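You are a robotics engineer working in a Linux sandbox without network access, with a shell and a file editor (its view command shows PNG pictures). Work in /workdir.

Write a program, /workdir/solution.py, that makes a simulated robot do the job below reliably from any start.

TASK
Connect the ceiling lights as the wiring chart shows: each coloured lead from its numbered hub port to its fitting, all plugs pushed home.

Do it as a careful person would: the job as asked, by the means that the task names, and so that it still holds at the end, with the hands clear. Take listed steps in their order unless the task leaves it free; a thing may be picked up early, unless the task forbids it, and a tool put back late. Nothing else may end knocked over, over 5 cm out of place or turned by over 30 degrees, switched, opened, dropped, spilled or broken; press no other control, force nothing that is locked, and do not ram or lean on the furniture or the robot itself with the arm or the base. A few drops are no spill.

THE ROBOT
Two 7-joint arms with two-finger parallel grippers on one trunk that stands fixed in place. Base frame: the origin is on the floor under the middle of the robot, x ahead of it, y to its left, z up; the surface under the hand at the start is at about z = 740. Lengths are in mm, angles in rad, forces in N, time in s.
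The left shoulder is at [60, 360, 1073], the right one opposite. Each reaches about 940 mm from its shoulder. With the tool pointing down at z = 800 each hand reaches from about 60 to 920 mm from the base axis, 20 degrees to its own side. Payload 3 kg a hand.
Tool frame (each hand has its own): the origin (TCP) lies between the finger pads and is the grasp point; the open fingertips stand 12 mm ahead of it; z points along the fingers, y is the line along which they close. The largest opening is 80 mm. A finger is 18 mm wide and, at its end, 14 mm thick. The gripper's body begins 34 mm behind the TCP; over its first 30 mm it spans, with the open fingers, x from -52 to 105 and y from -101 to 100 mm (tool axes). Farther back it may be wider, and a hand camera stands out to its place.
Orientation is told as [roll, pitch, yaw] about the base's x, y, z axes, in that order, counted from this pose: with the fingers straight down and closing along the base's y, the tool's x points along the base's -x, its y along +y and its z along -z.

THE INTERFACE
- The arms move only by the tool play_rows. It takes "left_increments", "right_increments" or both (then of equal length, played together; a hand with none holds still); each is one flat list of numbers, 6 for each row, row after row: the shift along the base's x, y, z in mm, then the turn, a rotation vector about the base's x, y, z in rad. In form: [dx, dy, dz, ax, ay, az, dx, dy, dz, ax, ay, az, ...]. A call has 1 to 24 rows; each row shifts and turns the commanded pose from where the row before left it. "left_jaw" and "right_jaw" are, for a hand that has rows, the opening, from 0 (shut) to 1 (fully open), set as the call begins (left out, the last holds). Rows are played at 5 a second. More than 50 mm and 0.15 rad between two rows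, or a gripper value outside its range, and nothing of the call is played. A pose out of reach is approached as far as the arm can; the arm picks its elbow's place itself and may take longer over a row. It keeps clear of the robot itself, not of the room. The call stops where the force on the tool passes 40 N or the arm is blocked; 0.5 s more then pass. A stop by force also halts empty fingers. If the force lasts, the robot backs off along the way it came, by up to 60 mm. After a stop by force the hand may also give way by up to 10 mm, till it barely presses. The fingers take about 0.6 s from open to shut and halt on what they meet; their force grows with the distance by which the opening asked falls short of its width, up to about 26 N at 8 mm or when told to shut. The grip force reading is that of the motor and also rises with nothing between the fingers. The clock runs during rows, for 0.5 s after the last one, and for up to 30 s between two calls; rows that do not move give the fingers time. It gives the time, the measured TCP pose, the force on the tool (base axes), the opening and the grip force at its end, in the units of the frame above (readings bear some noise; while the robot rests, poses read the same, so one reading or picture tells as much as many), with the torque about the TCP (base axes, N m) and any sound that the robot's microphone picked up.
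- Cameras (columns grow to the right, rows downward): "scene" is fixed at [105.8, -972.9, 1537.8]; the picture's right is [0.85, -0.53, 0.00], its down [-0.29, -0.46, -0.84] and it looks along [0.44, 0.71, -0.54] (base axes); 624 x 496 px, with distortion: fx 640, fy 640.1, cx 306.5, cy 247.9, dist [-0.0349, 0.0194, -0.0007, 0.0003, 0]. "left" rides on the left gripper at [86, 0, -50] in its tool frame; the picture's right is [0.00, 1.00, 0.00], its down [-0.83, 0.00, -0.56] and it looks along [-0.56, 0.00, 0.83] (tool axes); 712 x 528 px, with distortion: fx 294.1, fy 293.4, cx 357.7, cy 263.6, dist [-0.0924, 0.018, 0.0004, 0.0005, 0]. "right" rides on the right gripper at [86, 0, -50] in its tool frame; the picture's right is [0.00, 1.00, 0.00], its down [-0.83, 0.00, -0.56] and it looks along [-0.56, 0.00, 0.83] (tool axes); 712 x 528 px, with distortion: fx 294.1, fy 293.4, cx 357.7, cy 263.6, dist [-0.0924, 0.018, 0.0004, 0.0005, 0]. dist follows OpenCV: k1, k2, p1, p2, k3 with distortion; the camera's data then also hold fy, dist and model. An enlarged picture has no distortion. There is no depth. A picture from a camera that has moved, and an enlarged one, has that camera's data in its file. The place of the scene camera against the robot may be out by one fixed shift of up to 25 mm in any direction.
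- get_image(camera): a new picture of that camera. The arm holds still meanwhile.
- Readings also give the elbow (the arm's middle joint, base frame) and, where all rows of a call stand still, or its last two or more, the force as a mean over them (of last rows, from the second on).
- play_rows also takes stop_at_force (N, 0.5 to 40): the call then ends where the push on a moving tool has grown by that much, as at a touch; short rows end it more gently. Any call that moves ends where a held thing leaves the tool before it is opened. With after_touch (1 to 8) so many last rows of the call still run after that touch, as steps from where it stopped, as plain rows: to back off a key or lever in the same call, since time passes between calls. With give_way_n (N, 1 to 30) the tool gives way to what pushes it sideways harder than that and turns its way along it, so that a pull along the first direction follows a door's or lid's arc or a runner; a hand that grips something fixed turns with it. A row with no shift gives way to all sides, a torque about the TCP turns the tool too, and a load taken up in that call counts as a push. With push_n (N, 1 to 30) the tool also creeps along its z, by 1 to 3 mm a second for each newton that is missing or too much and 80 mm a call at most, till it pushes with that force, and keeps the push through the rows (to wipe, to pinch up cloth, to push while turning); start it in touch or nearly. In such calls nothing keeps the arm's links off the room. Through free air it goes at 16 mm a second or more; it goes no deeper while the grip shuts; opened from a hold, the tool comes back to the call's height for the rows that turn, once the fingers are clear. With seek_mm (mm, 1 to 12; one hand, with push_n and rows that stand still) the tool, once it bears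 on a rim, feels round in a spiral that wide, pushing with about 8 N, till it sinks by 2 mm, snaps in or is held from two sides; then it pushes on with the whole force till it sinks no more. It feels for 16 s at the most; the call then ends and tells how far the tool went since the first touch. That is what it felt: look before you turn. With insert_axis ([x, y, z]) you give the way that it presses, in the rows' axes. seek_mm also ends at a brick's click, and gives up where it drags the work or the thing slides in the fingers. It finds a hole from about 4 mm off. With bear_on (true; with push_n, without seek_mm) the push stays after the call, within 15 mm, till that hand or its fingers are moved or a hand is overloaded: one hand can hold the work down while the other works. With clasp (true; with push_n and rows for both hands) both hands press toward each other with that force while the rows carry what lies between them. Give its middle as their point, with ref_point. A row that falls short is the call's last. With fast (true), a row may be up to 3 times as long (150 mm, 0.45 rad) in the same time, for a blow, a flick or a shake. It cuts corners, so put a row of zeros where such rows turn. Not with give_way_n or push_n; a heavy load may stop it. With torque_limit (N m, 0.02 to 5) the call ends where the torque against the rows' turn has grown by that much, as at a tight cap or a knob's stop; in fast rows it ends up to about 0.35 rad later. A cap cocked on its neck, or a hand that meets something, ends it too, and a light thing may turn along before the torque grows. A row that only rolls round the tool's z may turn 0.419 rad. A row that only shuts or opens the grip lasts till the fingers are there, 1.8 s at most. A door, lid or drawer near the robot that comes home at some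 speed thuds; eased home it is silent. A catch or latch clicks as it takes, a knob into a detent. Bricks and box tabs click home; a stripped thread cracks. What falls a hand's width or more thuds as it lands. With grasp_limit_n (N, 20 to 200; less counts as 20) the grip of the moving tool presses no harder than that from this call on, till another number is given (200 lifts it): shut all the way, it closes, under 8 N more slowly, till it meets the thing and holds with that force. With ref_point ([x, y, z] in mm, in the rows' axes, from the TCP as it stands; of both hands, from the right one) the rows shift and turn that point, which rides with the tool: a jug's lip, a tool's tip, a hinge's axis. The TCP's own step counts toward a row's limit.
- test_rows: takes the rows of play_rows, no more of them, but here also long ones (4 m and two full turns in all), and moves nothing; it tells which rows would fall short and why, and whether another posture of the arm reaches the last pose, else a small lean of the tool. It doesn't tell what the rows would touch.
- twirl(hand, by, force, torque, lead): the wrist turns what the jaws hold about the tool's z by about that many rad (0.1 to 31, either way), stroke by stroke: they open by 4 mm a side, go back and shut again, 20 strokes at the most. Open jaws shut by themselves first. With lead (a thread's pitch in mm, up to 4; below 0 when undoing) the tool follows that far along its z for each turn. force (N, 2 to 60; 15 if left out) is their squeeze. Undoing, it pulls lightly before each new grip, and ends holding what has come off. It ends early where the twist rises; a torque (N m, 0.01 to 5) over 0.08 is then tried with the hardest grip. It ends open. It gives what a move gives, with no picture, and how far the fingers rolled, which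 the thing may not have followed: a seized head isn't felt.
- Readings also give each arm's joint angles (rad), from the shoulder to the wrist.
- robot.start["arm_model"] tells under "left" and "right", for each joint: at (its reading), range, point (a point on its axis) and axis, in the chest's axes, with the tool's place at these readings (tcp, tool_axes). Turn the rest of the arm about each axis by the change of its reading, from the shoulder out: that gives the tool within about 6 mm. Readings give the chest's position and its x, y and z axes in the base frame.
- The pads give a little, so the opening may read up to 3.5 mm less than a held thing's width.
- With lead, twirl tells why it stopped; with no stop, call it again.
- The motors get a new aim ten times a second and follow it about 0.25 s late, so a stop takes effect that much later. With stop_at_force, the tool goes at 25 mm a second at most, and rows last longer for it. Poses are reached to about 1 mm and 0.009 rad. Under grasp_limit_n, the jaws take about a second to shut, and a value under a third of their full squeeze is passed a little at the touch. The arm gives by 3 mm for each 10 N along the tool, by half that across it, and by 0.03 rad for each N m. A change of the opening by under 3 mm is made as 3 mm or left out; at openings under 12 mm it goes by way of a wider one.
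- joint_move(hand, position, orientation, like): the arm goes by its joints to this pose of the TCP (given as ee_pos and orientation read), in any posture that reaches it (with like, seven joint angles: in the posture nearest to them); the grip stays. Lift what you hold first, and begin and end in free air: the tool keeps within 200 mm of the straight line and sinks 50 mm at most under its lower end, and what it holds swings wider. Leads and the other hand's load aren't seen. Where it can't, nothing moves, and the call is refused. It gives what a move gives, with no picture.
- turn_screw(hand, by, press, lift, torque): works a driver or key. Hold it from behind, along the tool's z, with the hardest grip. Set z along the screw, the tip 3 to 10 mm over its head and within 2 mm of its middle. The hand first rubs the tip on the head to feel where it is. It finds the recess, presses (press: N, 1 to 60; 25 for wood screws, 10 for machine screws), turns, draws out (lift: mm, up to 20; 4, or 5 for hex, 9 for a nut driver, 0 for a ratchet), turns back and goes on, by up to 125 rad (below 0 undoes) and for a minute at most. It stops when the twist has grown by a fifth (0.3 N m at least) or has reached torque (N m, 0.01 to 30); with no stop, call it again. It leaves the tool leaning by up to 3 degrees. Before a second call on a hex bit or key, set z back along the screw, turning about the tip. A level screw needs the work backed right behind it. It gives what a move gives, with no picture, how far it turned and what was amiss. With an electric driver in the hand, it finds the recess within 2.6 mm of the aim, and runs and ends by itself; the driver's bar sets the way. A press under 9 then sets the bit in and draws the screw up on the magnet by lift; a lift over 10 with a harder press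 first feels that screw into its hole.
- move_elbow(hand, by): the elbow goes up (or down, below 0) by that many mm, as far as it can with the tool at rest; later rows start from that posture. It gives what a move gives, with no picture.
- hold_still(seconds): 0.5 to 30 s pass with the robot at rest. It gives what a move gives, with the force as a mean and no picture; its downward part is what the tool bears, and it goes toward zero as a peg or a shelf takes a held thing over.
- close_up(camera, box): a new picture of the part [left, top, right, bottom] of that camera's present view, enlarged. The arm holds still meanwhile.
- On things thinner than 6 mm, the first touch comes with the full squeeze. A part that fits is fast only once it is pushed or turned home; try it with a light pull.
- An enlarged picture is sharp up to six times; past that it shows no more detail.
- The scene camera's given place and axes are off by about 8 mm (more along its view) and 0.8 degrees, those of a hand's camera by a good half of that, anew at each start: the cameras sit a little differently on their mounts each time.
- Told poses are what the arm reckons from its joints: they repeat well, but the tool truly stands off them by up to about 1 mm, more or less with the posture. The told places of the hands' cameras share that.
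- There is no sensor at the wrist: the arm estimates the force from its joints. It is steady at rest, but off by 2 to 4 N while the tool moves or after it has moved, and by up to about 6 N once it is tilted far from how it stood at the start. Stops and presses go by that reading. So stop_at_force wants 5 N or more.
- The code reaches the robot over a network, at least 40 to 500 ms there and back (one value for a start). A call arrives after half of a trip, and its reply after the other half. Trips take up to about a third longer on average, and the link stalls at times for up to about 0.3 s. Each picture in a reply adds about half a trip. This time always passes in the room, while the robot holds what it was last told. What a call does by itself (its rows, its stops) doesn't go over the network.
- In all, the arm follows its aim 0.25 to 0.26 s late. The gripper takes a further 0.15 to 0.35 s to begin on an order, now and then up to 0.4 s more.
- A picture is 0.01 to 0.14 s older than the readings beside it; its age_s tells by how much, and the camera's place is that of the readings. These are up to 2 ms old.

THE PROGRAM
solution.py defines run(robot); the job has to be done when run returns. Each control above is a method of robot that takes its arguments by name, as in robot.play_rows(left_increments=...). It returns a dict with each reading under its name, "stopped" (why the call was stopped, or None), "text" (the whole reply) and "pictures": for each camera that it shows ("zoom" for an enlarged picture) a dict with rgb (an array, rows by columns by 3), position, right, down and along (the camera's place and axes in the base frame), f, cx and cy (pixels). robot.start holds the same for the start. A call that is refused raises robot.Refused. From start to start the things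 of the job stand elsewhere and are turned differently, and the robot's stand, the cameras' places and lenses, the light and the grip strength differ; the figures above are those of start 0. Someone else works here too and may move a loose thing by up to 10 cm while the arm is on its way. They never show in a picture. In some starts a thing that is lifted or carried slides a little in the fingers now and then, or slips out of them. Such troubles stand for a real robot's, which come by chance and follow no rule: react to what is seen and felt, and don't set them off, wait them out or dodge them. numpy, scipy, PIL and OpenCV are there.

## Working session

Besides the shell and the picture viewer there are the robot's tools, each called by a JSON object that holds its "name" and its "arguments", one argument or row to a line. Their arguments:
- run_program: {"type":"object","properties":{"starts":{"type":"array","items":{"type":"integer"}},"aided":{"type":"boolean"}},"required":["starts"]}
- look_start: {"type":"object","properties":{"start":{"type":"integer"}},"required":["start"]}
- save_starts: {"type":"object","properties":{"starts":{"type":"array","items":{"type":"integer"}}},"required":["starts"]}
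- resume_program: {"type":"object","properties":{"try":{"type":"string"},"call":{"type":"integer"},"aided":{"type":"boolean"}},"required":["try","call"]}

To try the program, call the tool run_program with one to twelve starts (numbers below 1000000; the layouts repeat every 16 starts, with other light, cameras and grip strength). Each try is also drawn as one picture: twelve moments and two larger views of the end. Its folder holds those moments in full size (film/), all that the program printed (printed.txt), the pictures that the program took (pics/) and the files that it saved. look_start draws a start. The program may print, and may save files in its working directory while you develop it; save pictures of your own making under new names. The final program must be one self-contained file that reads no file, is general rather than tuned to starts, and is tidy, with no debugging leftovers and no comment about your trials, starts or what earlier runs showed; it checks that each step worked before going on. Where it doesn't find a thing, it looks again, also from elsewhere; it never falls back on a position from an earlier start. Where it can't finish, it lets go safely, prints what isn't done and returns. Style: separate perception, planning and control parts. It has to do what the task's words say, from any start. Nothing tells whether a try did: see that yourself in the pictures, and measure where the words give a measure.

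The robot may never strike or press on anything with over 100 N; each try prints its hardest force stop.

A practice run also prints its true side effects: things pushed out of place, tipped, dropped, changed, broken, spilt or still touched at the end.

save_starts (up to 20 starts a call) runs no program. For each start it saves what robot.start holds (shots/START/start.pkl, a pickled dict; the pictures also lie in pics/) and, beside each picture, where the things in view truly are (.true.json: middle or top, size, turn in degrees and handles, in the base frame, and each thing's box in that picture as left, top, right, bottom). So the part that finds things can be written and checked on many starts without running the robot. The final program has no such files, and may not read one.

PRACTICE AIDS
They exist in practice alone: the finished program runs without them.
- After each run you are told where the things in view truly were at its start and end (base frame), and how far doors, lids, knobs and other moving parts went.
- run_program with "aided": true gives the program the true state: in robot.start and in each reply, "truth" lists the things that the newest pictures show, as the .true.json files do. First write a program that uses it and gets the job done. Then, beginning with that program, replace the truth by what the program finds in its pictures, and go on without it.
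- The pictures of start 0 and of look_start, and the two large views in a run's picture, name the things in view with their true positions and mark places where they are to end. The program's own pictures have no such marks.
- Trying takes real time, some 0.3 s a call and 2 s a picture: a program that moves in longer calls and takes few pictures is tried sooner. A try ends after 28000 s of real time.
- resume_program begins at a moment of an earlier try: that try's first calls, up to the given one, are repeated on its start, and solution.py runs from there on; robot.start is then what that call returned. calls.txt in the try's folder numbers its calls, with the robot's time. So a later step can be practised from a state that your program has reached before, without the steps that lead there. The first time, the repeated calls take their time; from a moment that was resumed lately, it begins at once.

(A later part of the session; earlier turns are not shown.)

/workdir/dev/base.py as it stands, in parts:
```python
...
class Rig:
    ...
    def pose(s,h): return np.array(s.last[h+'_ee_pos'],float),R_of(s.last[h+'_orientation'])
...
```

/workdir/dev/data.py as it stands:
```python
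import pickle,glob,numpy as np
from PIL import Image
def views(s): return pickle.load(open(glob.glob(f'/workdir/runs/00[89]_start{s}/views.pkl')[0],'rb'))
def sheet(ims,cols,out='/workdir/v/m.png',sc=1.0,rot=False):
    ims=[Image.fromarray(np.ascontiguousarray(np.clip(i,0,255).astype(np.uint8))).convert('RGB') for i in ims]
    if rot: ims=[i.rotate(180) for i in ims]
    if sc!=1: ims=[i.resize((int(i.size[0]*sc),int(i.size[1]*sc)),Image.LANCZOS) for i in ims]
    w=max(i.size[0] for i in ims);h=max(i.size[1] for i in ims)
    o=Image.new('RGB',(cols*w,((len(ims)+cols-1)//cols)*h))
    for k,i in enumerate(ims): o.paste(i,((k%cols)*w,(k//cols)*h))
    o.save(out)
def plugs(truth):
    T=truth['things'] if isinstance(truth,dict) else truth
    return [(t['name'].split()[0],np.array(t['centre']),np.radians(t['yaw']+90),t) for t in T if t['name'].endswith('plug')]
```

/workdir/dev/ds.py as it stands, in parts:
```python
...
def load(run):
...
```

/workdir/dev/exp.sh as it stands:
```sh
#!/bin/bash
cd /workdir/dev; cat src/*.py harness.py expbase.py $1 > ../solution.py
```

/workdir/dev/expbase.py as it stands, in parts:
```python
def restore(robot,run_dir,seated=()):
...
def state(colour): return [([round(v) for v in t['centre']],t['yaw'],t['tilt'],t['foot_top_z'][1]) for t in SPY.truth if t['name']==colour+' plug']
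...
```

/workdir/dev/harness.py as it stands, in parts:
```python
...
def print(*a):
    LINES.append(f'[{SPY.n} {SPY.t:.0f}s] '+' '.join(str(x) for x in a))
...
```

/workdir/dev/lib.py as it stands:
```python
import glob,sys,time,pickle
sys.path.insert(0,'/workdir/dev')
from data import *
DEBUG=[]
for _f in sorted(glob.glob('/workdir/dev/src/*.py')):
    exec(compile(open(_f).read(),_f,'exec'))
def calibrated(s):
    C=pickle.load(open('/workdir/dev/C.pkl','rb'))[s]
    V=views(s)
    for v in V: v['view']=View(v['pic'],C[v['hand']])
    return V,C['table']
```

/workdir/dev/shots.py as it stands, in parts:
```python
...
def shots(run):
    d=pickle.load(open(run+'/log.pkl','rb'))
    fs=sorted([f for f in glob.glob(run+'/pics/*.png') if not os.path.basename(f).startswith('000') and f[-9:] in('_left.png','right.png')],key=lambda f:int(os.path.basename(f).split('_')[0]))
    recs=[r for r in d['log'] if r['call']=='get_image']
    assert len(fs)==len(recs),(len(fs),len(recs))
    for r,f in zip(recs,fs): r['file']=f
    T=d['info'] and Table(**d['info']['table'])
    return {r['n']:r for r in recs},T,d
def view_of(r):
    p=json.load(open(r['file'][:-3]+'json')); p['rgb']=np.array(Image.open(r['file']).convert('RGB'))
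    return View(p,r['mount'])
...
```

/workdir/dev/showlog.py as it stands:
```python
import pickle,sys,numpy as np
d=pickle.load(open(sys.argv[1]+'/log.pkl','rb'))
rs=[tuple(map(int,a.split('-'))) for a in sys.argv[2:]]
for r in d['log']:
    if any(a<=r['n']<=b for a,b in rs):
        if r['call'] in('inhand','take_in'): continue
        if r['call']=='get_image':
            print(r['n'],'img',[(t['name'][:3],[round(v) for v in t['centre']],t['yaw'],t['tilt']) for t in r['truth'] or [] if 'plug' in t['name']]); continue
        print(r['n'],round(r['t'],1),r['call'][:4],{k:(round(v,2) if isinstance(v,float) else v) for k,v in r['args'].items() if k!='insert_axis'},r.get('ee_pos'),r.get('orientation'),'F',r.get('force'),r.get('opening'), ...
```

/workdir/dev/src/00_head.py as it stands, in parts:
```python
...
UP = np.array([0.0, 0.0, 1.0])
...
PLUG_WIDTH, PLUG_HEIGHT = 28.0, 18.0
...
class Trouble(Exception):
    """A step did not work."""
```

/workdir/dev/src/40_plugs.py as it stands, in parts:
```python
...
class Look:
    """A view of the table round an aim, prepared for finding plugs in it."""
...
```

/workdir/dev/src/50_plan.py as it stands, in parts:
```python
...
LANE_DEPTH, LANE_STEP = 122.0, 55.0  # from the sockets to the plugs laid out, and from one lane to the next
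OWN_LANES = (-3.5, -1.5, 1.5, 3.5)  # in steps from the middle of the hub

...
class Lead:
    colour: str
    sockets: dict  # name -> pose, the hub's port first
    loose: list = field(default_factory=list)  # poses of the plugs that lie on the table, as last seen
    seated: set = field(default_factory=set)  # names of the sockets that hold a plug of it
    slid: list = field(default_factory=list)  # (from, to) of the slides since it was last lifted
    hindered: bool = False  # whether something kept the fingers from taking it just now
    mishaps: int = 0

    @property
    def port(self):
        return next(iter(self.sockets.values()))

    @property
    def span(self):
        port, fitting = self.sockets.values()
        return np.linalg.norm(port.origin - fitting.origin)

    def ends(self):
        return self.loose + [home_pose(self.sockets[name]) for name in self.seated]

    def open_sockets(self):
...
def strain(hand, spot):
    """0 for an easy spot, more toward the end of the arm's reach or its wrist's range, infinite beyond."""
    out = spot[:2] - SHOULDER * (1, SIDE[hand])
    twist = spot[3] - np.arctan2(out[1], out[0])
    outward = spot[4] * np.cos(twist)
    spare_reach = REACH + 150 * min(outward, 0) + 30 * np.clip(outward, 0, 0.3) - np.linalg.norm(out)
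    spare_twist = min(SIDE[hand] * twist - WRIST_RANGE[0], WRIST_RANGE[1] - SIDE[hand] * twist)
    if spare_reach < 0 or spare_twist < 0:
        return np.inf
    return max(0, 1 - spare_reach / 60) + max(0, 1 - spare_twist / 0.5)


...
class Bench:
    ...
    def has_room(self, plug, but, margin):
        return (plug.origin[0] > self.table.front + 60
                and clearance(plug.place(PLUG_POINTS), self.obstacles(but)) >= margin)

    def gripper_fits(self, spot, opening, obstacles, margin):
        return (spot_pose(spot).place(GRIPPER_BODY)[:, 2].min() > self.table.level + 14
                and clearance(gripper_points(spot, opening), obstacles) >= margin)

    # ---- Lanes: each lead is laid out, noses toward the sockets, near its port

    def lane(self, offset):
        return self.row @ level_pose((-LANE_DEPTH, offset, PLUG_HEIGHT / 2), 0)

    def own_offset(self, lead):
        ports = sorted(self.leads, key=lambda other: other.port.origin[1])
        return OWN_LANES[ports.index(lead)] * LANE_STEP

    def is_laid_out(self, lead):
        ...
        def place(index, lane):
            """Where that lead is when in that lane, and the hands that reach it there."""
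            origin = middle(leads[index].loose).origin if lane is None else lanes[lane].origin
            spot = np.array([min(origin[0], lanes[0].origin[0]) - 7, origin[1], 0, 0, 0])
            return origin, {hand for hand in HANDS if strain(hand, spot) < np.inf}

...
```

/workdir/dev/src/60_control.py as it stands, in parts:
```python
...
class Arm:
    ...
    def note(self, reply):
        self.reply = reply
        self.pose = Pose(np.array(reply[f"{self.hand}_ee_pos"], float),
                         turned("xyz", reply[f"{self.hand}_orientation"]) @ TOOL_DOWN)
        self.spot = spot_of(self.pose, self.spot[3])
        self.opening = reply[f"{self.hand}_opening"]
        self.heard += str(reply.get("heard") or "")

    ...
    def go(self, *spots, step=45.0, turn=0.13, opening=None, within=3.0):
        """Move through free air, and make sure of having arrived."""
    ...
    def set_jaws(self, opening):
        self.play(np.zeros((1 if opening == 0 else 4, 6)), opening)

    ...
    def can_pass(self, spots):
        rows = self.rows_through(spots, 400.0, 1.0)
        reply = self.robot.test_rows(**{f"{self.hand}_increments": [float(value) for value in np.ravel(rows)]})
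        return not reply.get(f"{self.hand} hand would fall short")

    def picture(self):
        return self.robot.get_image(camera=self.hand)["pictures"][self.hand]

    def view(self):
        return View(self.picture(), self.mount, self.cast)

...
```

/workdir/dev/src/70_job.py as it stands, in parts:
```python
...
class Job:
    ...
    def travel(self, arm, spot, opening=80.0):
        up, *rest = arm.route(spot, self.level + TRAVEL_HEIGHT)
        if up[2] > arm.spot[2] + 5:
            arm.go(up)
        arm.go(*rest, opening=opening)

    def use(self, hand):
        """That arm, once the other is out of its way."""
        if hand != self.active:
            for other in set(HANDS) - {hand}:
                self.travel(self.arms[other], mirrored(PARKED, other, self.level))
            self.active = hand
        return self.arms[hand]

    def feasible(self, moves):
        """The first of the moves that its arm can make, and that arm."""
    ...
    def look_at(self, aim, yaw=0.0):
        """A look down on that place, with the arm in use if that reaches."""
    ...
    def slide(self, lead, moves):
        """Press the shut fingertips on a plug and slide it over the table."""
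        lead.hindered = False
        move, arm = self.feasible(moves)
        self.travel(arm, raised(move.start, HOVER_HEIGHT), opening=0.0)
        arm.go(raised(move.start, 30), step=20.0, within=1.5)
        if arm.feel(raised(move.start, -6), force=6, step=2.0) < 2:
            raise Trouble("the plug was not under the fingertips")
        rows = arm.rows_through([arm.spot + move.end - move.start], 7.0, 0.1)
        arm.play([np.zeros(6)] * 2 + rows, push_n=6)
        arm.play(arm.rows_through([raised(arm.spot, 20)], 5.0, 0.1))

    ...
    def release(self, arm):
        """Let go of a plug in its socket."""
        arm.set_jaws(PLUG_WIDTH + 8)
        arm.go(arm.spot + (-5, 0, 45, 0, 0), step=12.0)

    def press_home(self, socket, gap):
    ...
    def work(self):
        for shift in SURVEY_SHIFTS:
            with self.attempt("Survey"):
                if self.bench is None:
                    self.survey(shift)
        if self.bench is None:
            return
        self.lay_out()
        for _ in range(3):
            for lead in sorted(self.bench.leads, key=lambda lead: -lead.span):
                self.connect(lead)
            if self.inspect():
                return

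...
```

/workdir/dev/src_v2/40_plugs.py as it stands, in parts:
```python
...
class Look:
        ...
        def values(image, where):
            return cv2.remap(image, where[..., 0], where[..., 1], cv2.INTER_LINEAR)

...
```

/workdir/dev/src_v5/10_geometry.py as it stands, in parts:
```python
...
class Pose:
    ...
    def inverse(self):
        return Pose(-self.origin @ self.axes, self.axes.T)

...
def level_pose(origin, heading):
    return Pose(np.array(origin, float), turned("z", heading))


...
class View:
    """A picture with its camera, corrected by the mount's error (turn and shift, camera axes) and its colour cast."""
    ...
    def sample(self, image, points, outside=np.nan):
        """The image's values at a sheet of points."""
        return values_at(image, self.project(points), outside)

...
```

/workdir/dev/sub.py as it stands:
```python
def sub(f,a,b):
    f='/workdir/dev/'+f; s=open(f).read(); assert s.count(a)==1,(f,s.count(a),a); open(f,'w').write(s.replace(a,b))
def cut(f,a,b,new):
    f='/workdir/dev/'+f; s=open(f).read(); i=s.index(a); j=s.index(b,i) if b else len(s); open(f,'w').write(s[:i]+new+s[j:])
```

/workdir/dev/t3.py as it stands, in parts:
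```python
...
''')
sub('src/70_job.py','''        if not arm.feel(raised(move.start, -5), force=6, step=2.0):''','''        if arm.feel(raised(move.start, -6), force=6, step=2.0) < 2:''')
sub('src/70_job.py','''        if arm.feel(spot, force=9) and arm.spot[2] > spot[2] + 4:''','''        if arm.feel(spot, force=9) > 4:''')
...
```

View /workdir/v/m.png

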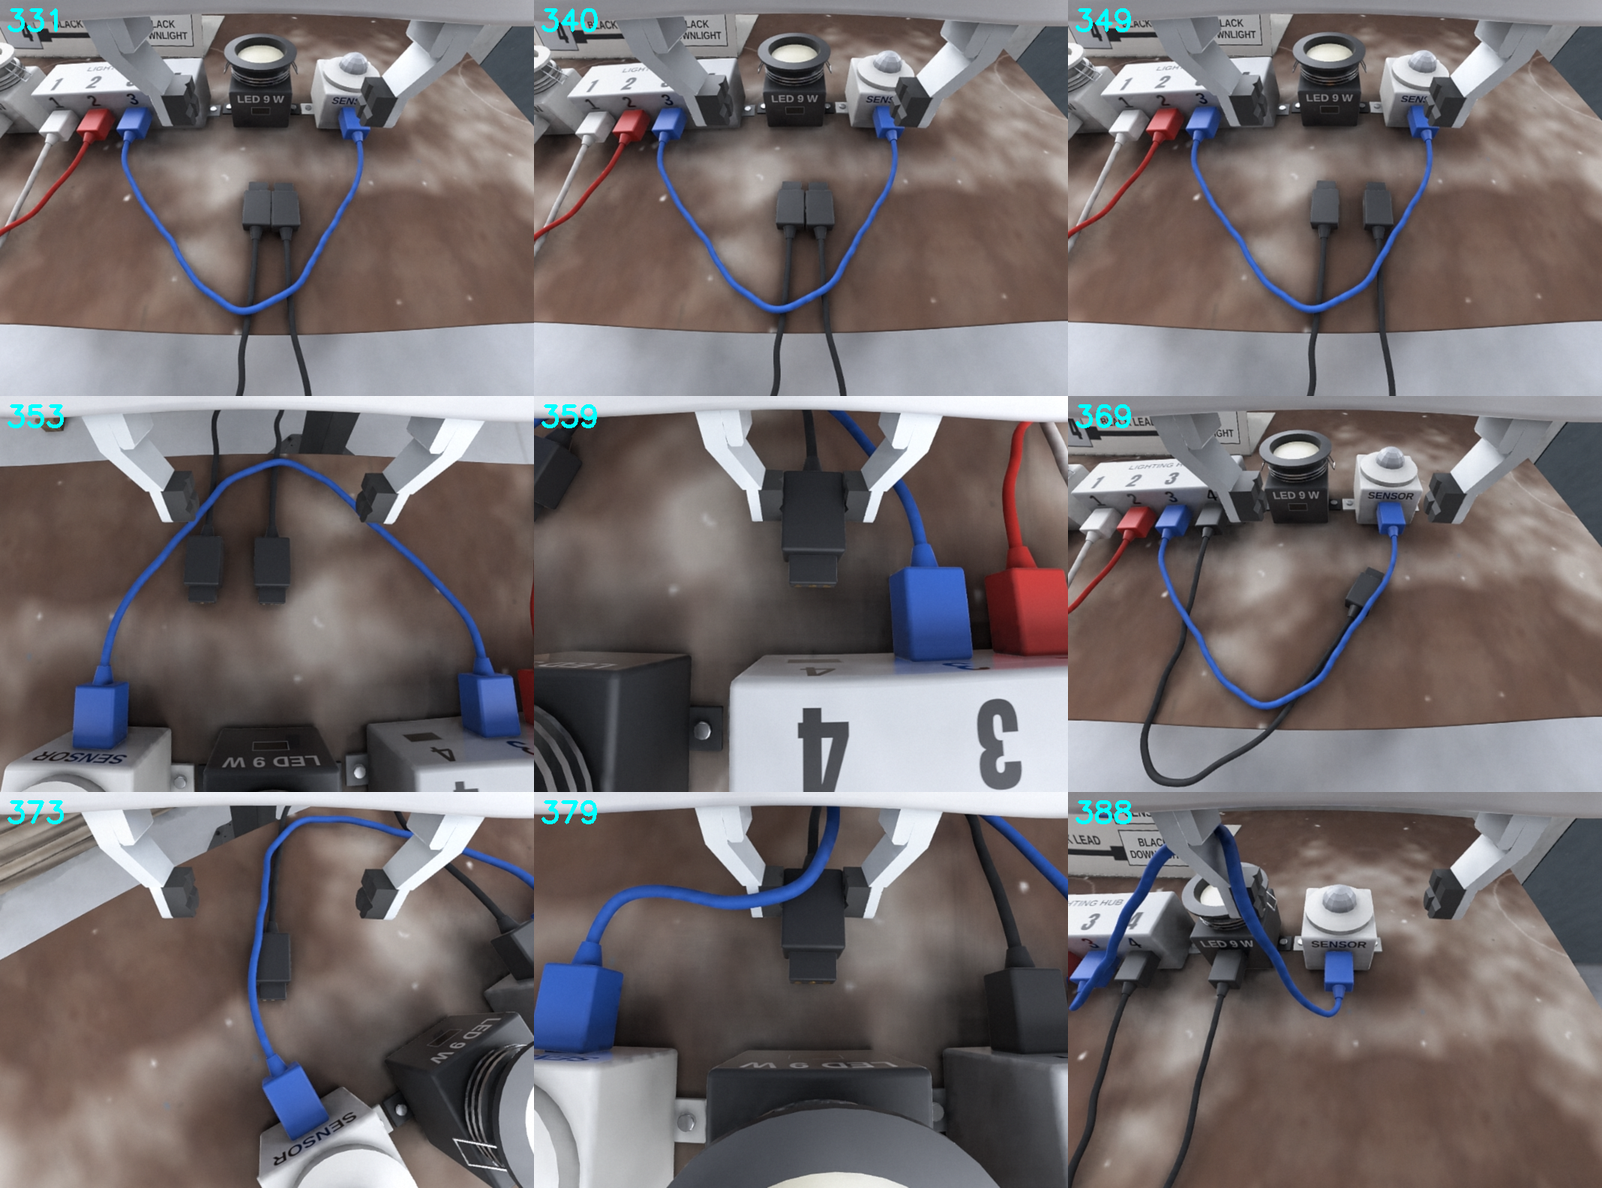

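```bash
cd /workdir/dev; python - <<'E'
from sub import *
sub('src/70_job.py','''        """Let go of a plug in its socket."""
        arm.set_jaws(PLUG_WIDTH + 8)
        arm.go(arm.spot + (-5, 0, 45, 0, 0), step=12.0)
''','''        """Let go of a plug in its socket, and draw the fingers out lengthwise so that they scoop up no cable."""
        arm.set_jaws(PLUG_WIDTH + 8)
        arm.go(arm.spot - (*(60 * arm.pose.axes[:, 2]), 0, 0), step=12.0)
''')
E
cat > e.py <<'E'
def experiment(robot):
    names=['port 1','port 2','port 3','port 4','the white downlight','the exit sign','the presence sensor','the black downlight']
    job,L=restore(robot,'036_start100',names)
    job.active='right'; arm=job.arms['right']; arm.spot[3]=3.14; arm.note(robot.start)
    job.release(arm); arm.picture()
    job.look_at((735,-347)); job.look_at((735,-232)); print(state('blue'),arm.heard)
E
./exp.sh e.py; cat shots.py; cat pc.py | head -40; ls ../runs/036_start100/pics | head -5
```

```text
from lib import *
import json,os
np.set_printoptions(precision=2,suppress=True,linewidth=200)
def shots(run):
    d=pickle.load(open(run+'/log.pkl','rb'))
    fs=sorted([f for f in glob.glob(run+'/pics/*.png') if not os.path.basename(f).startswith('000') and f[-9:] in('_left.png','right.png')],key=lambda f:int(os.path.basename(f).split('_')[0]))
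    recs=[r for r in d['log'] if r['call']=='get_image']
    assert len(fs)==len(recs),(len(fs),len(recs))
    for r,f in zip(recs,fs): r['file']=f
    T=d['info'] and Table(**d['info']['table'])
    return {r['n']:r for r in recs},T,d
def view_of(r):
    p=json.load(open(r['file'][:-3]+'json')); p['rgb']=np.array(Image.open(r['file']).convert('RGB'))
    return View(p,r['mount'])
def draw(im,v,p,c,k=1):
    for box in (BODY,NOSE):
        P=(v.project(p.place(grid(*box.T).reshape(-1,3)))+0.5)*k-0.5
        for i in range(8):
            for b in (1,2,4):
                if i<i^b and (i&1 or b==1): cv2.line(im,tuple((P[i]*16).astype(int)),tuple((P[i^b]*16).astype(int)),c,1,cv2.LINE_AA,4)
if __name__=='__main__':
    S,T,d=shots(sys.argv[1]); ns=[]
    for a in sys.argv[2:]:
        lo,hi=(a.split('-')*2)[:2]; ns+=[n for n in S if int(lo)<=n<=int(hi)]
    ims=[]
    for n in ns:
        im=np.ascontiguousarray(view_of(S[n]).rgb[::-1,::-1]); cv2.putText(im,str(n),(8,40),0,1.3,(0,255,255),3); ims.append(im)
    c=2 if len(ims)<=4 else 3 if len(ims)<=9 else 4 if len(ims)<=20 else 5
    sheet(ims,c,sc={2:1,3:.75,4:.58,5:.47}[c])
from lib import *
import json,os
from shots import draw
np.set_printoptions(precision=2,suppress=True,linewidth=200)
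IDX=pickle.load(open('/tmp/pc/index.pkl','rb'))
CAST=pickle.load(open('/tmp/pc/casts.pkl','rb'))
def vw(e): return View(pickle.load(open(e['file'],'rb')),e['mount'],CAST[e['run'],e['hand']])
def tr(e): return [(c,Pose(o,a)) for c,o,a in e['truth']]
def seated(p): return abs(p.origin[2]-770.5)<3 and p.origin[0]>750
def aim(e): return e['aim'] if e['aim'] is not None else np.r_[e['tcp'][0][:2],e['table']['level']]
def get(run,n): return next(e for e in IDX if e['run'].endswith(str(run)) and e['n']==n)
def bench_of(e):
    I=e['info']; so={k.replace('port ','').replace('the ',''):level_pose(*v) for k,v in I['sockets'].items()}
    b=Bench(Table(**I['table']),so,Pose(*I['board']),{'white':('1','white downlight'),'red':('2','exit sign'),'blue':('3','presence sensor'),'black':('4','black downlight')})
    for l in b.leads:
        for k,s in l.sockets.items():
            if any(c==l.colour and np.linalg.norm(p.origin-home_pose(s).origin)<4 for c,p in tr(e)): l.seated.add(k)
    return b
def err(p,t):
    d=t.inverse()@p; return np.r_[d.origin[:2],np.degrees(wrapped(p.heading-t.heading))]
000_left.json
000_left.png
000_right.json
000_right.png
000_scene.json
```

{"name": "resume_program", "arguments": {
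  "try": "036_start100",
  "call": 382,
  "aided": true
}}

```text
start 100: the program ran to its end; ended at 894 s after 10 calls; force stops 1, the hardest at 40 N; side effects: none; picture: runs/037_start100/film.png
truly, at the start (base frame, mm): white lead middle [733.0, -232.0, 744.0]; white plug middle [721.0, -75.0, 749.0], turned 24.0 degrees; white plug middle [668.0, -99.0, 749.0], turned 24.0 degrees; red lead middle [786.0, -589.0, 744.0]; red plug middle [684.0, -474.0, 749.0], turned 52.0 degrees; red plug middle [649.0, -520.0, 749.0], turned 52.0 degrees; blue lead middle [843.0, 335.0, 744.0]; blue plug middle [731.0, 436.0, 749.0], turned 54.0 degrees; blue plug middle [697.0, 389.0, 749.0], turned 54.0 degrees; black lead middle [679.0, 218.0, 744.0]; black plug middle [681.0, 64.0, 749.0], turned -168.0 degrees; black plug middle [738.0, 76.0, 749.0], turned -168.0 degrees
truly, at the end (base frame, mm): white lead middle [612.0, 87.0, 754.0]; white plug middle [761.0, 28.0, 770.0], turned -90.0 degrees; white plug middle [761.0, 132.0, 770.0], turned -90.0 degrees; red lead middle [626.0, 113.0, 758.0]; red plug middle [761.0, -24.0, 770.0], turned -90.0 degrees; red plug middle [761.0, 247.0, 770.0], turned -90.0 degrees; blue lead middle [638.0, -200.0, 768.0]; blue plug middle [757.0, -345.0, 771.0], turned -97.0 degrees; blue plug middle [761.0, -76.0, 770.0], turned -90.0 degrees; black lead middle [612.0, -177.0, 753.0]; black plug middle [761.0, -232.0, 770.0], turned -90.0 degrees; black plug middle [761.0, -128.0, 770.0], turned -90.0 degrees
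[10 893s] [([757, -345, 771], -97.0, 87, 782.0), ([761, -76, 770], -90.0, 90, 779.0)] snapsnap
```

```bash
cd /workdir; python dev/showlog.py runs/036_start100 1-382 | grep "stopped" | grep -v "as much as was asked\|it sank" | cut -c1-260;  python dev/showlog.py runs/037_start100 1-10 | cut -c1-230; cd dev; python shots.py ../runs/037_start100 1-10
```

```text
336 787.5 play {'push_n': 6} [646.4, -218.7, 770.7] [-0.002, 0.0, -0.003] F [-0.1, 1.2, 1.8] 0.0 0.2 stopped in row 5 (right hand): the force on the tool passed its limit at 40 N (the readings are from after the  
1 880.0 play {'right_jaw': 0.45} [746.4, -231.9, 780.1] [0.002, 0.433, -3.137] F [-1.6, 2.0, 1.3] 36.5 0.3   
2 881.8 play {} [720.8, -234.2, 831.6] [-0.004, 0.429, 3.142] F [0.4, -2.4, -4.4] 37.1 1.6   
3 img [('whi', [761, 28, 770], -90.0, 90), ('whi', [761, 132, 770], -90.0, 89), ('red', [761, -24, 770], -90.0, 90), ('red', [761, 247, 770], -90.0, 90), ('blu', [760, -345, 772], -96.0, 85), ('blu', [761, -76, 770], -90.0, 90), (
4 883.3 play {} [720.2, -234.7, 878.2] [-0.007, 0.426, 3.136] F [-3.1, -3.1, -7.9] 37.1 2.1   
5 888.0 play {'right_jaw': 1.0} [717.7, -321.8, 896.6] [0.007, 0.169, 0.64] F [1.8, 1.8, -0.9] 80.0 0.0   
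6 890.0 play {'right_jaw': 1.0} [716.3, -344.0, 899.6] [0.007, 0.103, 0.016] F [0.1, 1.7, -0.5] 80.0 0.1   
7 891.0 play {} [714.8, -347.0, 895.3] [-0.002, 0.101, -0.002] F [0.8, 1.5, 0.1] 80.0 0.1   
8 img [('whi', [761, 28, 770], -90.0, 90), ('whi', [761, 132, 770], -90.0, 89), ('red', [761, -24, 770], -90.0, 90), ('red', [761, 247, 770], -90.0, 90), ('blu', [757, -345, 771], -97.0, 87), ('blu', [761, -76, 770], -90.0, 90), (
9 893.1 play {'right_jaw': 1.0} [715.6, -231.8, 894.2] [0.002, 0.103, 0.0] F [0.3, 0.2, 0.2] 80.0 0.1   
10 img [('whi', [761, 28, 770], -90.0, 90), ('whi', [761, 132, 770], -90.0, 89), ('red', [761, -24, 770], -90.0, 90), ('red', [761, 247, 770], -90.0, 90), ('blu', [757, -345, 771], -97.0, 87), ('blu', [761, -76, 770], -90.0, 90), 
```

View /workdir/v/m.png

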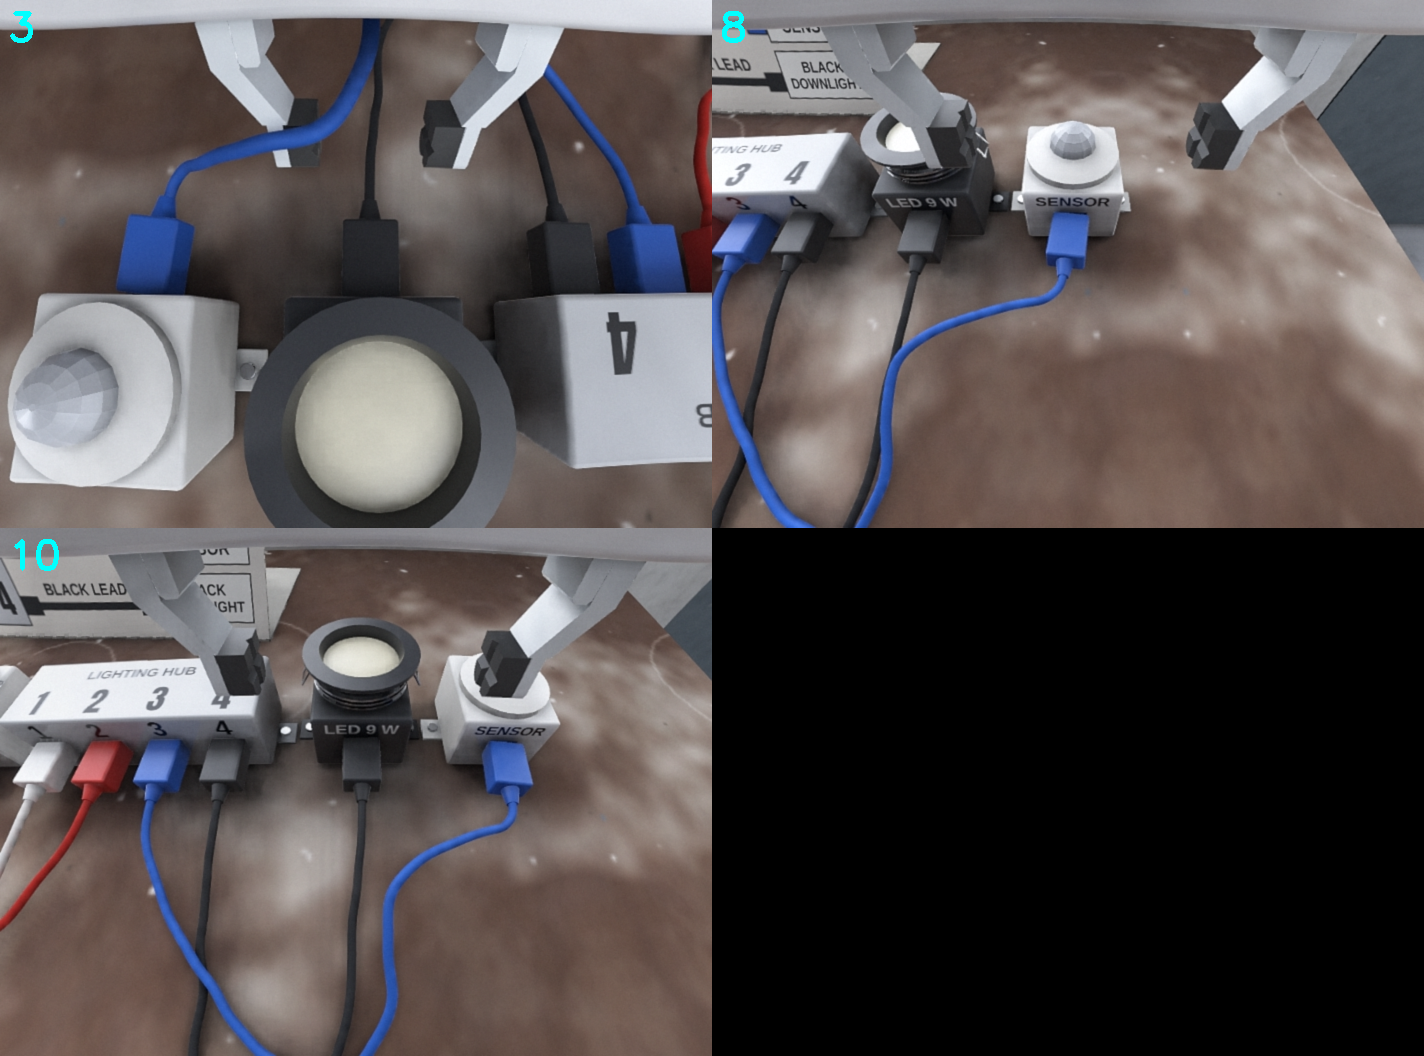

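```bash
cd /workdir; python dev/showlog.py runs/036_start100 332-339 | cut -c1-420; cd dev; cat lib.py | head -20; cat > cab.py <<'E'
from shots import *
import re
def cable(look,colour,radius=110):
    sheet=look.table.sheet(2,look.aim,radius)+16*UP
    m=np.nan_to_num(look.view.sample(np.where(look.clear,look.masks[colour],0),sheet))
    thin=cv2.morphologyEx(m,cv2.MORPH_TOPHAT,np.ones((8,8)))
    return sheet[thin>0.5]
out=[]
for run in sorted(glob.glob('../runs/02[89]_*')+glob.glob('../runs/030_*')+glob.glob('../runs/036_*')):
    try: S,T,d=shots(run)
    except AssertionError: continue
    tk={r['n']:r for r in d['log'] if r['call']=='take_in'}
    res=[]
    for line in open(run+'/lines.txt'):
        m=re.match(r'\[(\d+) \d+s\] insert (white|black) (.*?) \[(.*?)\]',line)
        if not m: continue
        n=int(m[1]); n=max(k for k in tk if k<=n); st=np.array(eval(m[4])); r=S[n]
        v=view_of(r); v=View(dict(json.load(open(r['file'][:-3]+'json')),rgb=v.rgb),r['mount'],r['cast'])
        look=Look(v,T,tk[n]['aim'])
        P=[level_pose(o,h) for o,h,sc,c in tk[n]['seen'] if c==m[2]]
        if not P: continue
        p=min(P,key=lambda p:np.linalg.norm(p.origin[:2]-st[:2]))
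        pts=np.vstack([cable(look,c) for c in ('red','blue')])
        loc=p.inverse().place(pts); loc=loc[(loc[:,0]>-40)&(loc[:,0]<15)]
        dist=np.sort(abs(loc[:,1]))[3] if len(loc)>3 else 99
        res.append(f'{m[2][0]}{n}:{dist:.0f}')
    print(run[8:],*res)
E
python cab.py
```

```text
332 776.0 test {} None None F None None None   
333 780.3 play {'right_jaw': 0.0} [645.8, -223.4, 844.6] [0.005, 0.0, -0.002] F [1.4, 1.6, 1.5] 0.0 23.1   
334 781.6 play {} [646.7, -222.8, 799.3] [-0.002, 0.002, 0.005] F [-0.7, 1.6, 1.9] 0.0 22.9   
335 785.9 play {'stop_at_force': 6} [647.0, -222.4, 770.6] [-0.002, 0.002, -0.003] F [1.4, 1.7, 2.8] 0.0 22.3 stopped in row 18 (right hand): the force on the tool changed by as much as was asked; the commanded pose now   
336 787.5 play {'push_n': 6} [646.4, -218.7, 770.7] [-0.002, 0.0, -0.003] F [-0.1, 1.2, 1.8] 0.0 0.2 stopped in row 5 (right hand): the force on the tool passed its limit at 40 N (the readings are from after the  
337 789.0 play {} [646.5, -218.5, 790.3] [-0.002, 0.0, -0.003] F [0.5, 0.4, 0.5] 0.0 0.0   
338 790.2 play {} [646.2, -218.3, 879.2] [-0.002, 0.0, -0.003] F [1.2, 1.4, 1.3] 0.0 0.1   
339 791.9 play {'right_jaw': 1.0} [632.2, -244.0, 895.7] [0.009, 0.105, 0.0] F [0.3, 2.3, -0.1] 80.0 0.1   
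import glob,sys,time,pickle
sys.path.insert(0,'/workdir/dev')
from data import *
DEBUG=[]
for _f in sorted(glob.glob('/workdir/dev/src/*.py')):
    exec(compile(open(_f).read(),_f,'exec'))
def calibrated(s):
    C=pickle.load(open('/workdir/dev/C.pkl','rb'))[s]
    V=views(s)
    for v in V: v['view']=View(v['pic'],C[v['hand']])
    return V,C['table']
028_start34 w273:65 w292:26 b323:62 b343:29
028_start35 w271:29 w291:41 b321:90 b341:24
028_start36 w284:66 w304:47 b334:58 b354:30
028_start37 b281:72 b300:31 w330:64 w349:36
028_start38 w294:66 w314:23 b343:34 b363:38
028_start39 b309:87 b328:24 w366:12 w386:10 w405:25
028_start40 b280:70 b300:23 w330:65 w349:22
028_start41 w305:19 w324:69 b353:20 b374:16 b392:41
029_start43 b281:92 b301:73 w331:65 w350:24
029_start44 w295:65 w314:26 b344:66 b364:30
029_start45 b292:70 b312:33 w341:67 w361:22
029_start46 w282:59 w302:29 b333:86 b352:28
029_start49 w305:66 w325:90 b354:12 b374:36
029_start65 w316:43 w336:90 b365:10 b413:57
030_start55 w297:11 w323:20 b359:84 b372:84 b391:23
030_start57
030_start58 w324:67 w361:26 w381:40 b420:8 b441:84
030_start63 b266:30 b287:45 w317:30 w337:89
036_start100 w290:65 w310:43 b349:66 b369:7
036_start102 b270:35 b290:39 w320:63 w340:26
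036_start103 w305:11 w324:21 b353:85 b373:24
036_start105 w310:23 w329:58 w363:104 b392:22 b412:43
036_start106 w299:66 w319:34 b357:10 b376:86 b416:116
036_start107 b281:87 b300:74 b311:73 w340:66 w359:26 w379:93
036_start108 b286:64 b306:29 w336:65 w355:25
036_start97 w306:68 w326:86 b356:10 b377:39
```

```bash
cd /workdir/dev; cat > mont.py <<'E'
from shots import *
ims=[]
for a in sys.argv[1:]:
    run,n=a.split(':'); S,T,d=shots(glob.glob(f'../runs/{run}')[0]); n=int(n)
    im=np.ascontiguousarray(view_of(S[n]).rgb[::-1,::-1]); cv2.putText(im,a,(8,40),0,1.1,(0,255,255),3); ims.append(im)
c=2 if len(ims)<=4 else 3 if len(ims)<=9 else 4 if len(ims)<=20 else 5
sheet(ims,c,sc={2:1,3:.75,4:.58,5:.47}[c])
E
python mont.py 028*39:366 028*39:386 028*41:305 028*41:374 029*49:354 029*65:365 030*55:297 030*55:323 030*58:420 036*103:305 036*103:324 036*106:357 036*97:356 028*40:349 028*40:300 029*43:350
```

```text
(no output)
```

View /workdir/v/m.png

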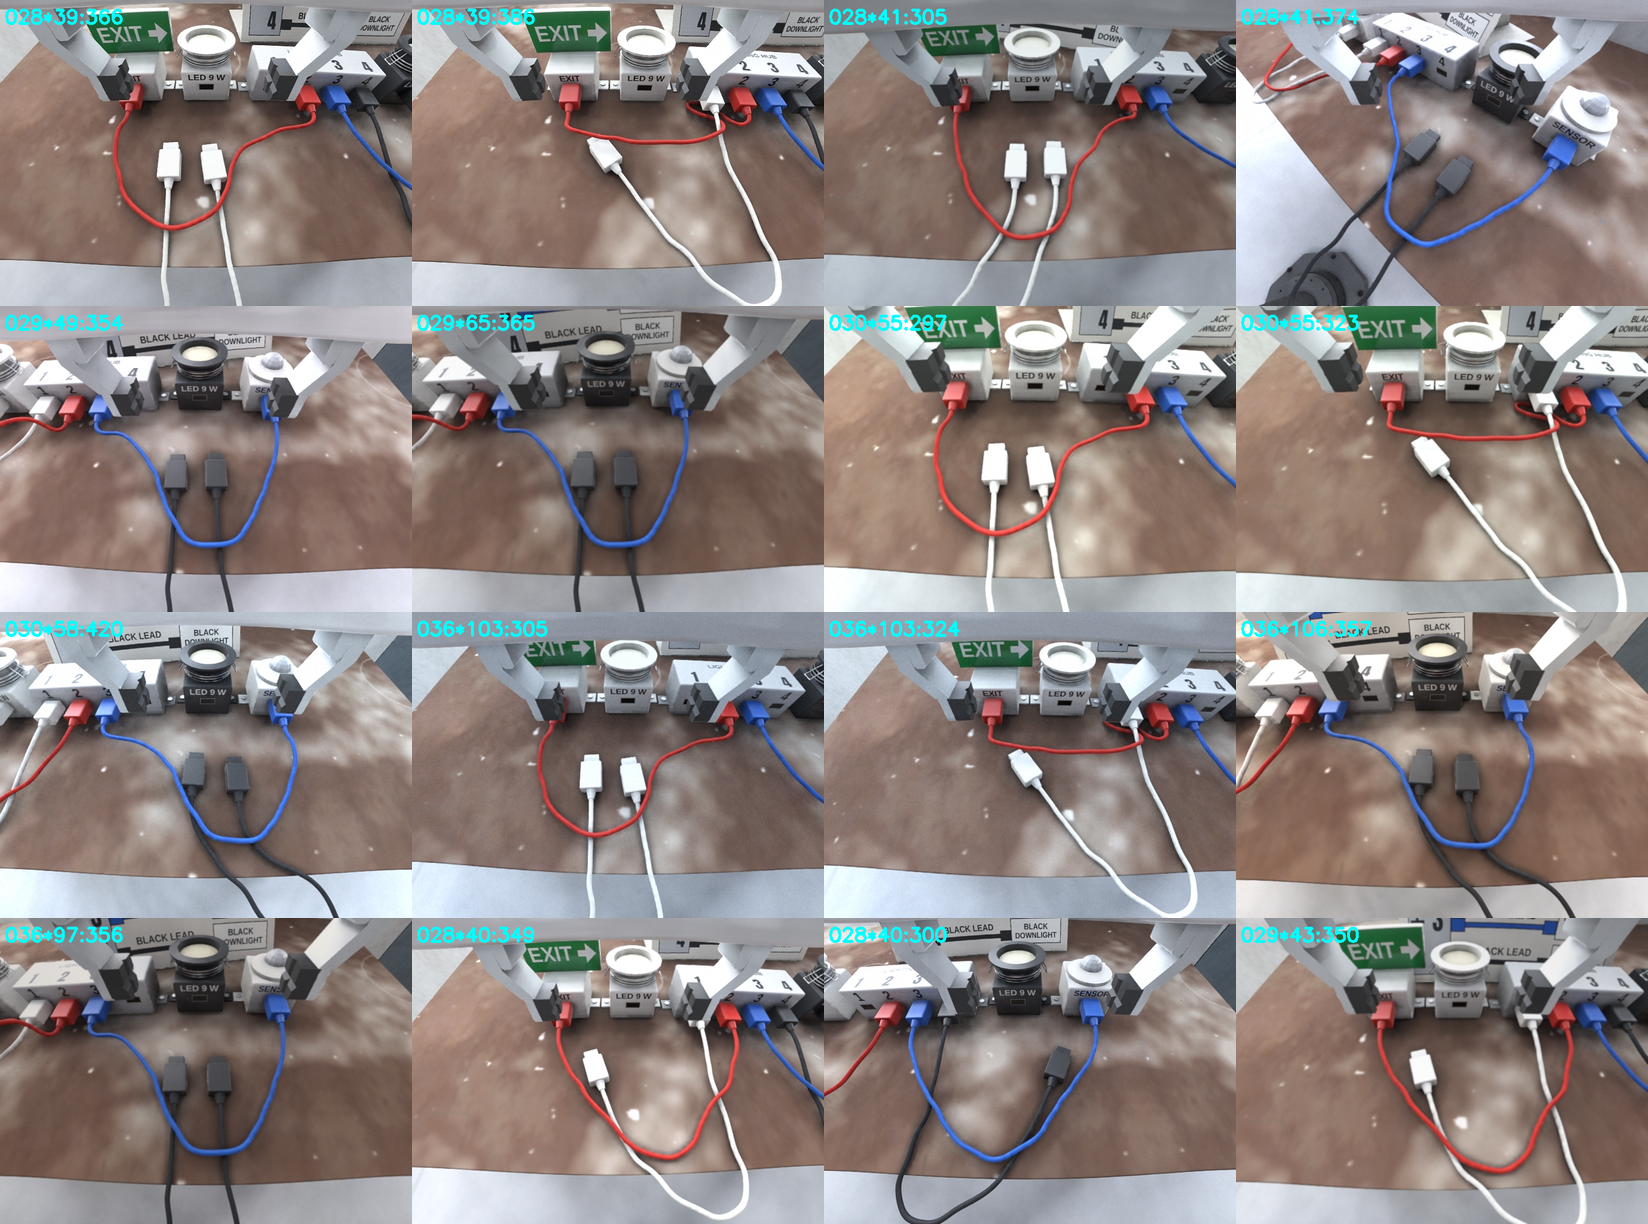

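```bash
cd /workdir/dev; python - <<'E'
import glob,pickle
o={}
for f in sorted(glob.glob('../runs/0[0-3]*_start*/log.pkl')):
    try: I=pickle.load(open(f,'rb'))['info']; o[int(f.split('start')[1].split('/')[0])%16]=round(I['sockets']['port 2'][0][1]-26)
    except Exception as e: pass
print(dict(sorted(o.items())))
E
cat > e.py <<'E'
def experiment(robot):
    job,L=restore(robot,'036_start100')
    job.active='left'; arm=job.arms['left']
    job.active='right'; job.use('left'); job.travel(arm,np.array([640,200,900,-3.14,-0.45]))
    for x,z in ((748,780),(748,760),(720,835),(720,880),(700,860)):
      for tilt in (0,-0.25,-0.45,-0.65):
        best=None
        for y in (-20,-50,-74,-90,-110,-130,-150):
            if arm.can_pass([np.array([x,y,z,-3.14,tilt])]): best=y
            else: break
        print(x,z,tilt,best)
E
./exp.sh e.py
```

```text
{0: 1, 1: 0, 2: 1, 3: 1, 4: -50, 5: -1, 6: -49, 7: -1, 8: 0, 9: 0, 10: 0, 11: -49, 12: -50, 13: -100, 14: 0, 15: 0}
```

{"name": "resume_program", "arguments": {
  "try": "036_start100",
  "call": 382,
  "aided": true
}}

```text
start 100: the program ran to its end; ended at 883 s after 2 calls; force stops 0; side effects: none; picture: runs/038_start100/film.png
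truly, at the start (base frame, mm): white lead middle [733.0, -232.0, 744.0]; white plug middle [721.0, -75.0, 749.0], turned 24.0 degrees; white plug middle [668.0, -99.0, 749.0], turned 24.0 degrees; red lead middle [786.0, -589.0, 744.0]; red plug middle [684.0, -474.0, 749.0], turned 52.0 degrees; red plug middle [649.0, -520.0, 749.0], turned 52.0 degrees; blue lead middle [843.0, 335.0, 744.0]; blue plug middle [731.0, 436.0, 749.0], turned 54.0 degrees; blue plug middle [697.0, 389.0, 749.0], turned 54.0 degrees; black lead middle [679.0, 218.0, 744.0]; black plug middle [681.0, 64.0, 749.0], turned -168.0 degrees; black plug middle [738.0, 76.0, 749.0], turned -168.0 degrees
truly, at the end (base frame, mm): white lead middle [612.0, 87.0, 754.0]; white plug middle [761.0, 28.0, 770.0], turned -90.0 degrees; white plug middle [761.0, 132.0, 770.0], turned -90.0 degrees; red lead middle [626.0, 113.0, 758.0]; red plug middle [761.0, -24.0, 770.0], turned -90.0 degrees; red plug middle [761.0, 247.0, 770.0], turned -90.0 degrees; blue lead middle [591.0, -188.0, 760.0]; blue plug middle [624.0, -380.0, 750.0], turned -120.0 degrees; blue plug middle [761.0, -76.0, 770.0], turned -90.0 degrees; black lead middle [610.0, -179.0, 754.0]; black plug middle [758.0, -232.0, 770.0], turned -91.0 degrees; black plug middle [761.0, -128.0, 770.0], turned -90.0 degrees
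[2 883s]    REACH row 11 (row 11 joint 2, 7 at its end (1 is at the shoulder); short by 18.0 mm and 0.14 rad)
[2 883s] Traceback (most recent call last):
  File "solution.py", line 1660, in run
    try: experiment(robot)
         ~~~~~~~~~~^^^^^^^
  File "solution.py", line 1669, in experiment
    job.active='right'; job.use('left'); job.travel(arm,np.array([640,200,900,-3.14,-0.45]))
                        ~~~~~~~^^^^^^^^
  File "solution.py", line 1199, in use
    self.travel(self.arms[other], mirrored(PARKED, other, self.level))
    ~~~~~~~~~~~^^^^^^^^^^^^^^^^^^^^^^^^^^^^^^^^^^^^^^^^^^^^^^^^^^^^^^^
  File "solution.py", line 1193, in travel
    arm.go(*rest, opening=opening)
    ~~~~~~^^^^^^^^^^^^^^^^^^^^^^^^
  File "solution.py", line 1084, in go
    raise Trouble(f"the {self.hand} arm cannot get there")
<run_path>.Trouble: the right arm cannot get there
```

```bash
cd /workdir/dev; cat > e.py <<'E'
def experiment(robot):
    job,L=restore(robot,'036_start100')
    job.active='right'; job.use('left'); arm=job.arms['left']; job.travel(arm,np.array([640,200,900,-3.14,-0.45]))
    for x,z in ((748,780),(748,760),(720,835),(720,880),(700,860)):
      res=[]
      for tilt in (0,-0.25,-0.45,-0.65):
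        best=None
        for y in (-20,-50,-74,-90,-110,-130,-150):
            if arm.can_pass([np.array([x,y,z,-3.14,tilt])]): best=y
            else: break
        res.append(best)
      print(x,z,res)
E
./exp.sh e.py
```

```text
(no output)
```

{"name": "resume_program", "arguments": {
  "try": "036_start100",
  "call": 1,
  "aided": true
}}

```text
start 100: the program ran to its end; ended at 43 s after 129 calls; force stops 0; side effects: none; picture: runs/039_start100/film.png
truly, at the start (base frame, mm): white lead middle [733.0, -232.0, 744.0]; white plug middle [721.0, -75.0, 749.0], turned 24.0 degrees; white plug middle [668.0, -99.0, 749.0], turned 24.0 degrees; red lead middle [786.0, -589.0, 744.0]; red plug middle [684.0, -474.0, 749.0], turned 52.0 degrees; red plug middle [649.0, -520.0, 749.0], turned 52.0 degrees; blue lead middle [843.0, 335.0, 744.0]; blue plug middle [731.0, 436.0, 749.0], turned 54.0 degrees; blue plug middle [697.0, 389.0, 749.0], turned 54.0 degrees; black lead middle [679.0, 218.0, 744.0]; black plug middle [681.0, 64.0, 749.0], turned -168.0 degrees; black plug middle [738.0, 76.0, 749.0], turned -168.0 degrees
truly, at the end (base frame, mm): white lead middle [733.0, -232.0, 744.0]; white plug middle [721.0, -75.0, 749.0], turned 24.0 degrees; white plug middle [668.0, -99.0, 749.0], turned 24.0 degrees; red lead middle [786.0, -589.0, 744.0]; red plug middle [684.0, -474.0, 749.0], turned 52.0 degrees; red plug middle [649.0, -520.0, 749.0], turned 52.0 degrees; blue lead middle [843.0, 335.0, 744.0]; blue plug middle [731.0, 436.0, 749.0], turned 54.0 degrees; blue plug middle [697.0, 389.0, 749.0], turned 54.0 degrees; black lead middle [679.0, 218.0, 744.0]; black plug middle [681.0, 64.0, 749.0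], turned -168.0 degrees; black plug middle [738.0, 76.0, 749.0], turned -168.0 degrees; wiring chart middle [1070.0, 74.0, 873.0], turned -95.0 degrees
[26 10s] 748 780 [-50, -110, -150, -150]
[49 10s] 748 760 [-50, -110, -150, -150]
[75 10s] 720 835 [-90, -150, -150, -150]
[101 10s] 720 880 [-90, -150, -150, -150]
[129 10s] 700 860 [-130, -150, -150, -150]
```

```bash
cd /workdir/dev; cp -r src src_v6; python - <<'E'
from sub import *
sub('src/50_plan.py','+ 30 * np.clip(outward, 0, 0.3)','+ 110 * np.clip(outward, 0, 0.45)')
sub('src/50_plan.py','OWN_LANES = (-3.5, -1.5, 1.5, 3.5)  # in steps from the middle of the hub','OWN_LANES = (-6.5, -3.5, 3.5, 6.5)  # in steps from the middle of the hub, in the order of the fittings')
sub('src/50_plan.py','''    @property
    def span(self):
        port, fitting = self.sockets.values()
        return np.linalg.norm(port.origin - fitting.origin)
''','''    @property
    def fitting(self):
        return list(self.sockets.values())[1]
''')
sub('src/50_plan.py','''        return next(iter(self.sockets.values()))
''','''        return list(self.sockets.values())[0]
''')
sub('src/50_plan.py','''    # ---- Lanes: each lead is laid out, noses toward the sockets, near its port
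''','''    # ---- Lanes: each lead is laid out, noses toward the sockets, near its fitting
''')
sub('src/50_plan.py','''        ports = sorted(self.leads, key=lambda other: other.port.origin[1])
        return OWN_LANES[ports.index(lead)] * LANE_STEP
''','''        return OWN_LANES[sorted(self.leads, key=lambda other: other.fitting.origin[1]).index(lead)] * LANE_STEP

    def in_order(self):
        """The inner leads come first, so that no cable gets to lie over a plug that is still to be taken."""
        return sorted(self.leads, key=lambda lead: abs(self.own_offset(lead)))
''')
sub('src/70_job.py','sorted(self.bench.leads, key=lambda lead: -lead.span)','self.bench.in_order()')
sub('src/70_job.py','''        lead.hindered = False
        move, arm = self.feasible(moves)
''','''        lead.hindered = False
        if not moves:
            raise Trouble("there is no way to slide the plug")
        move, arm = self.feasible(moves)
''')
E
./build.sh
```

```text
1648 solution.py
```

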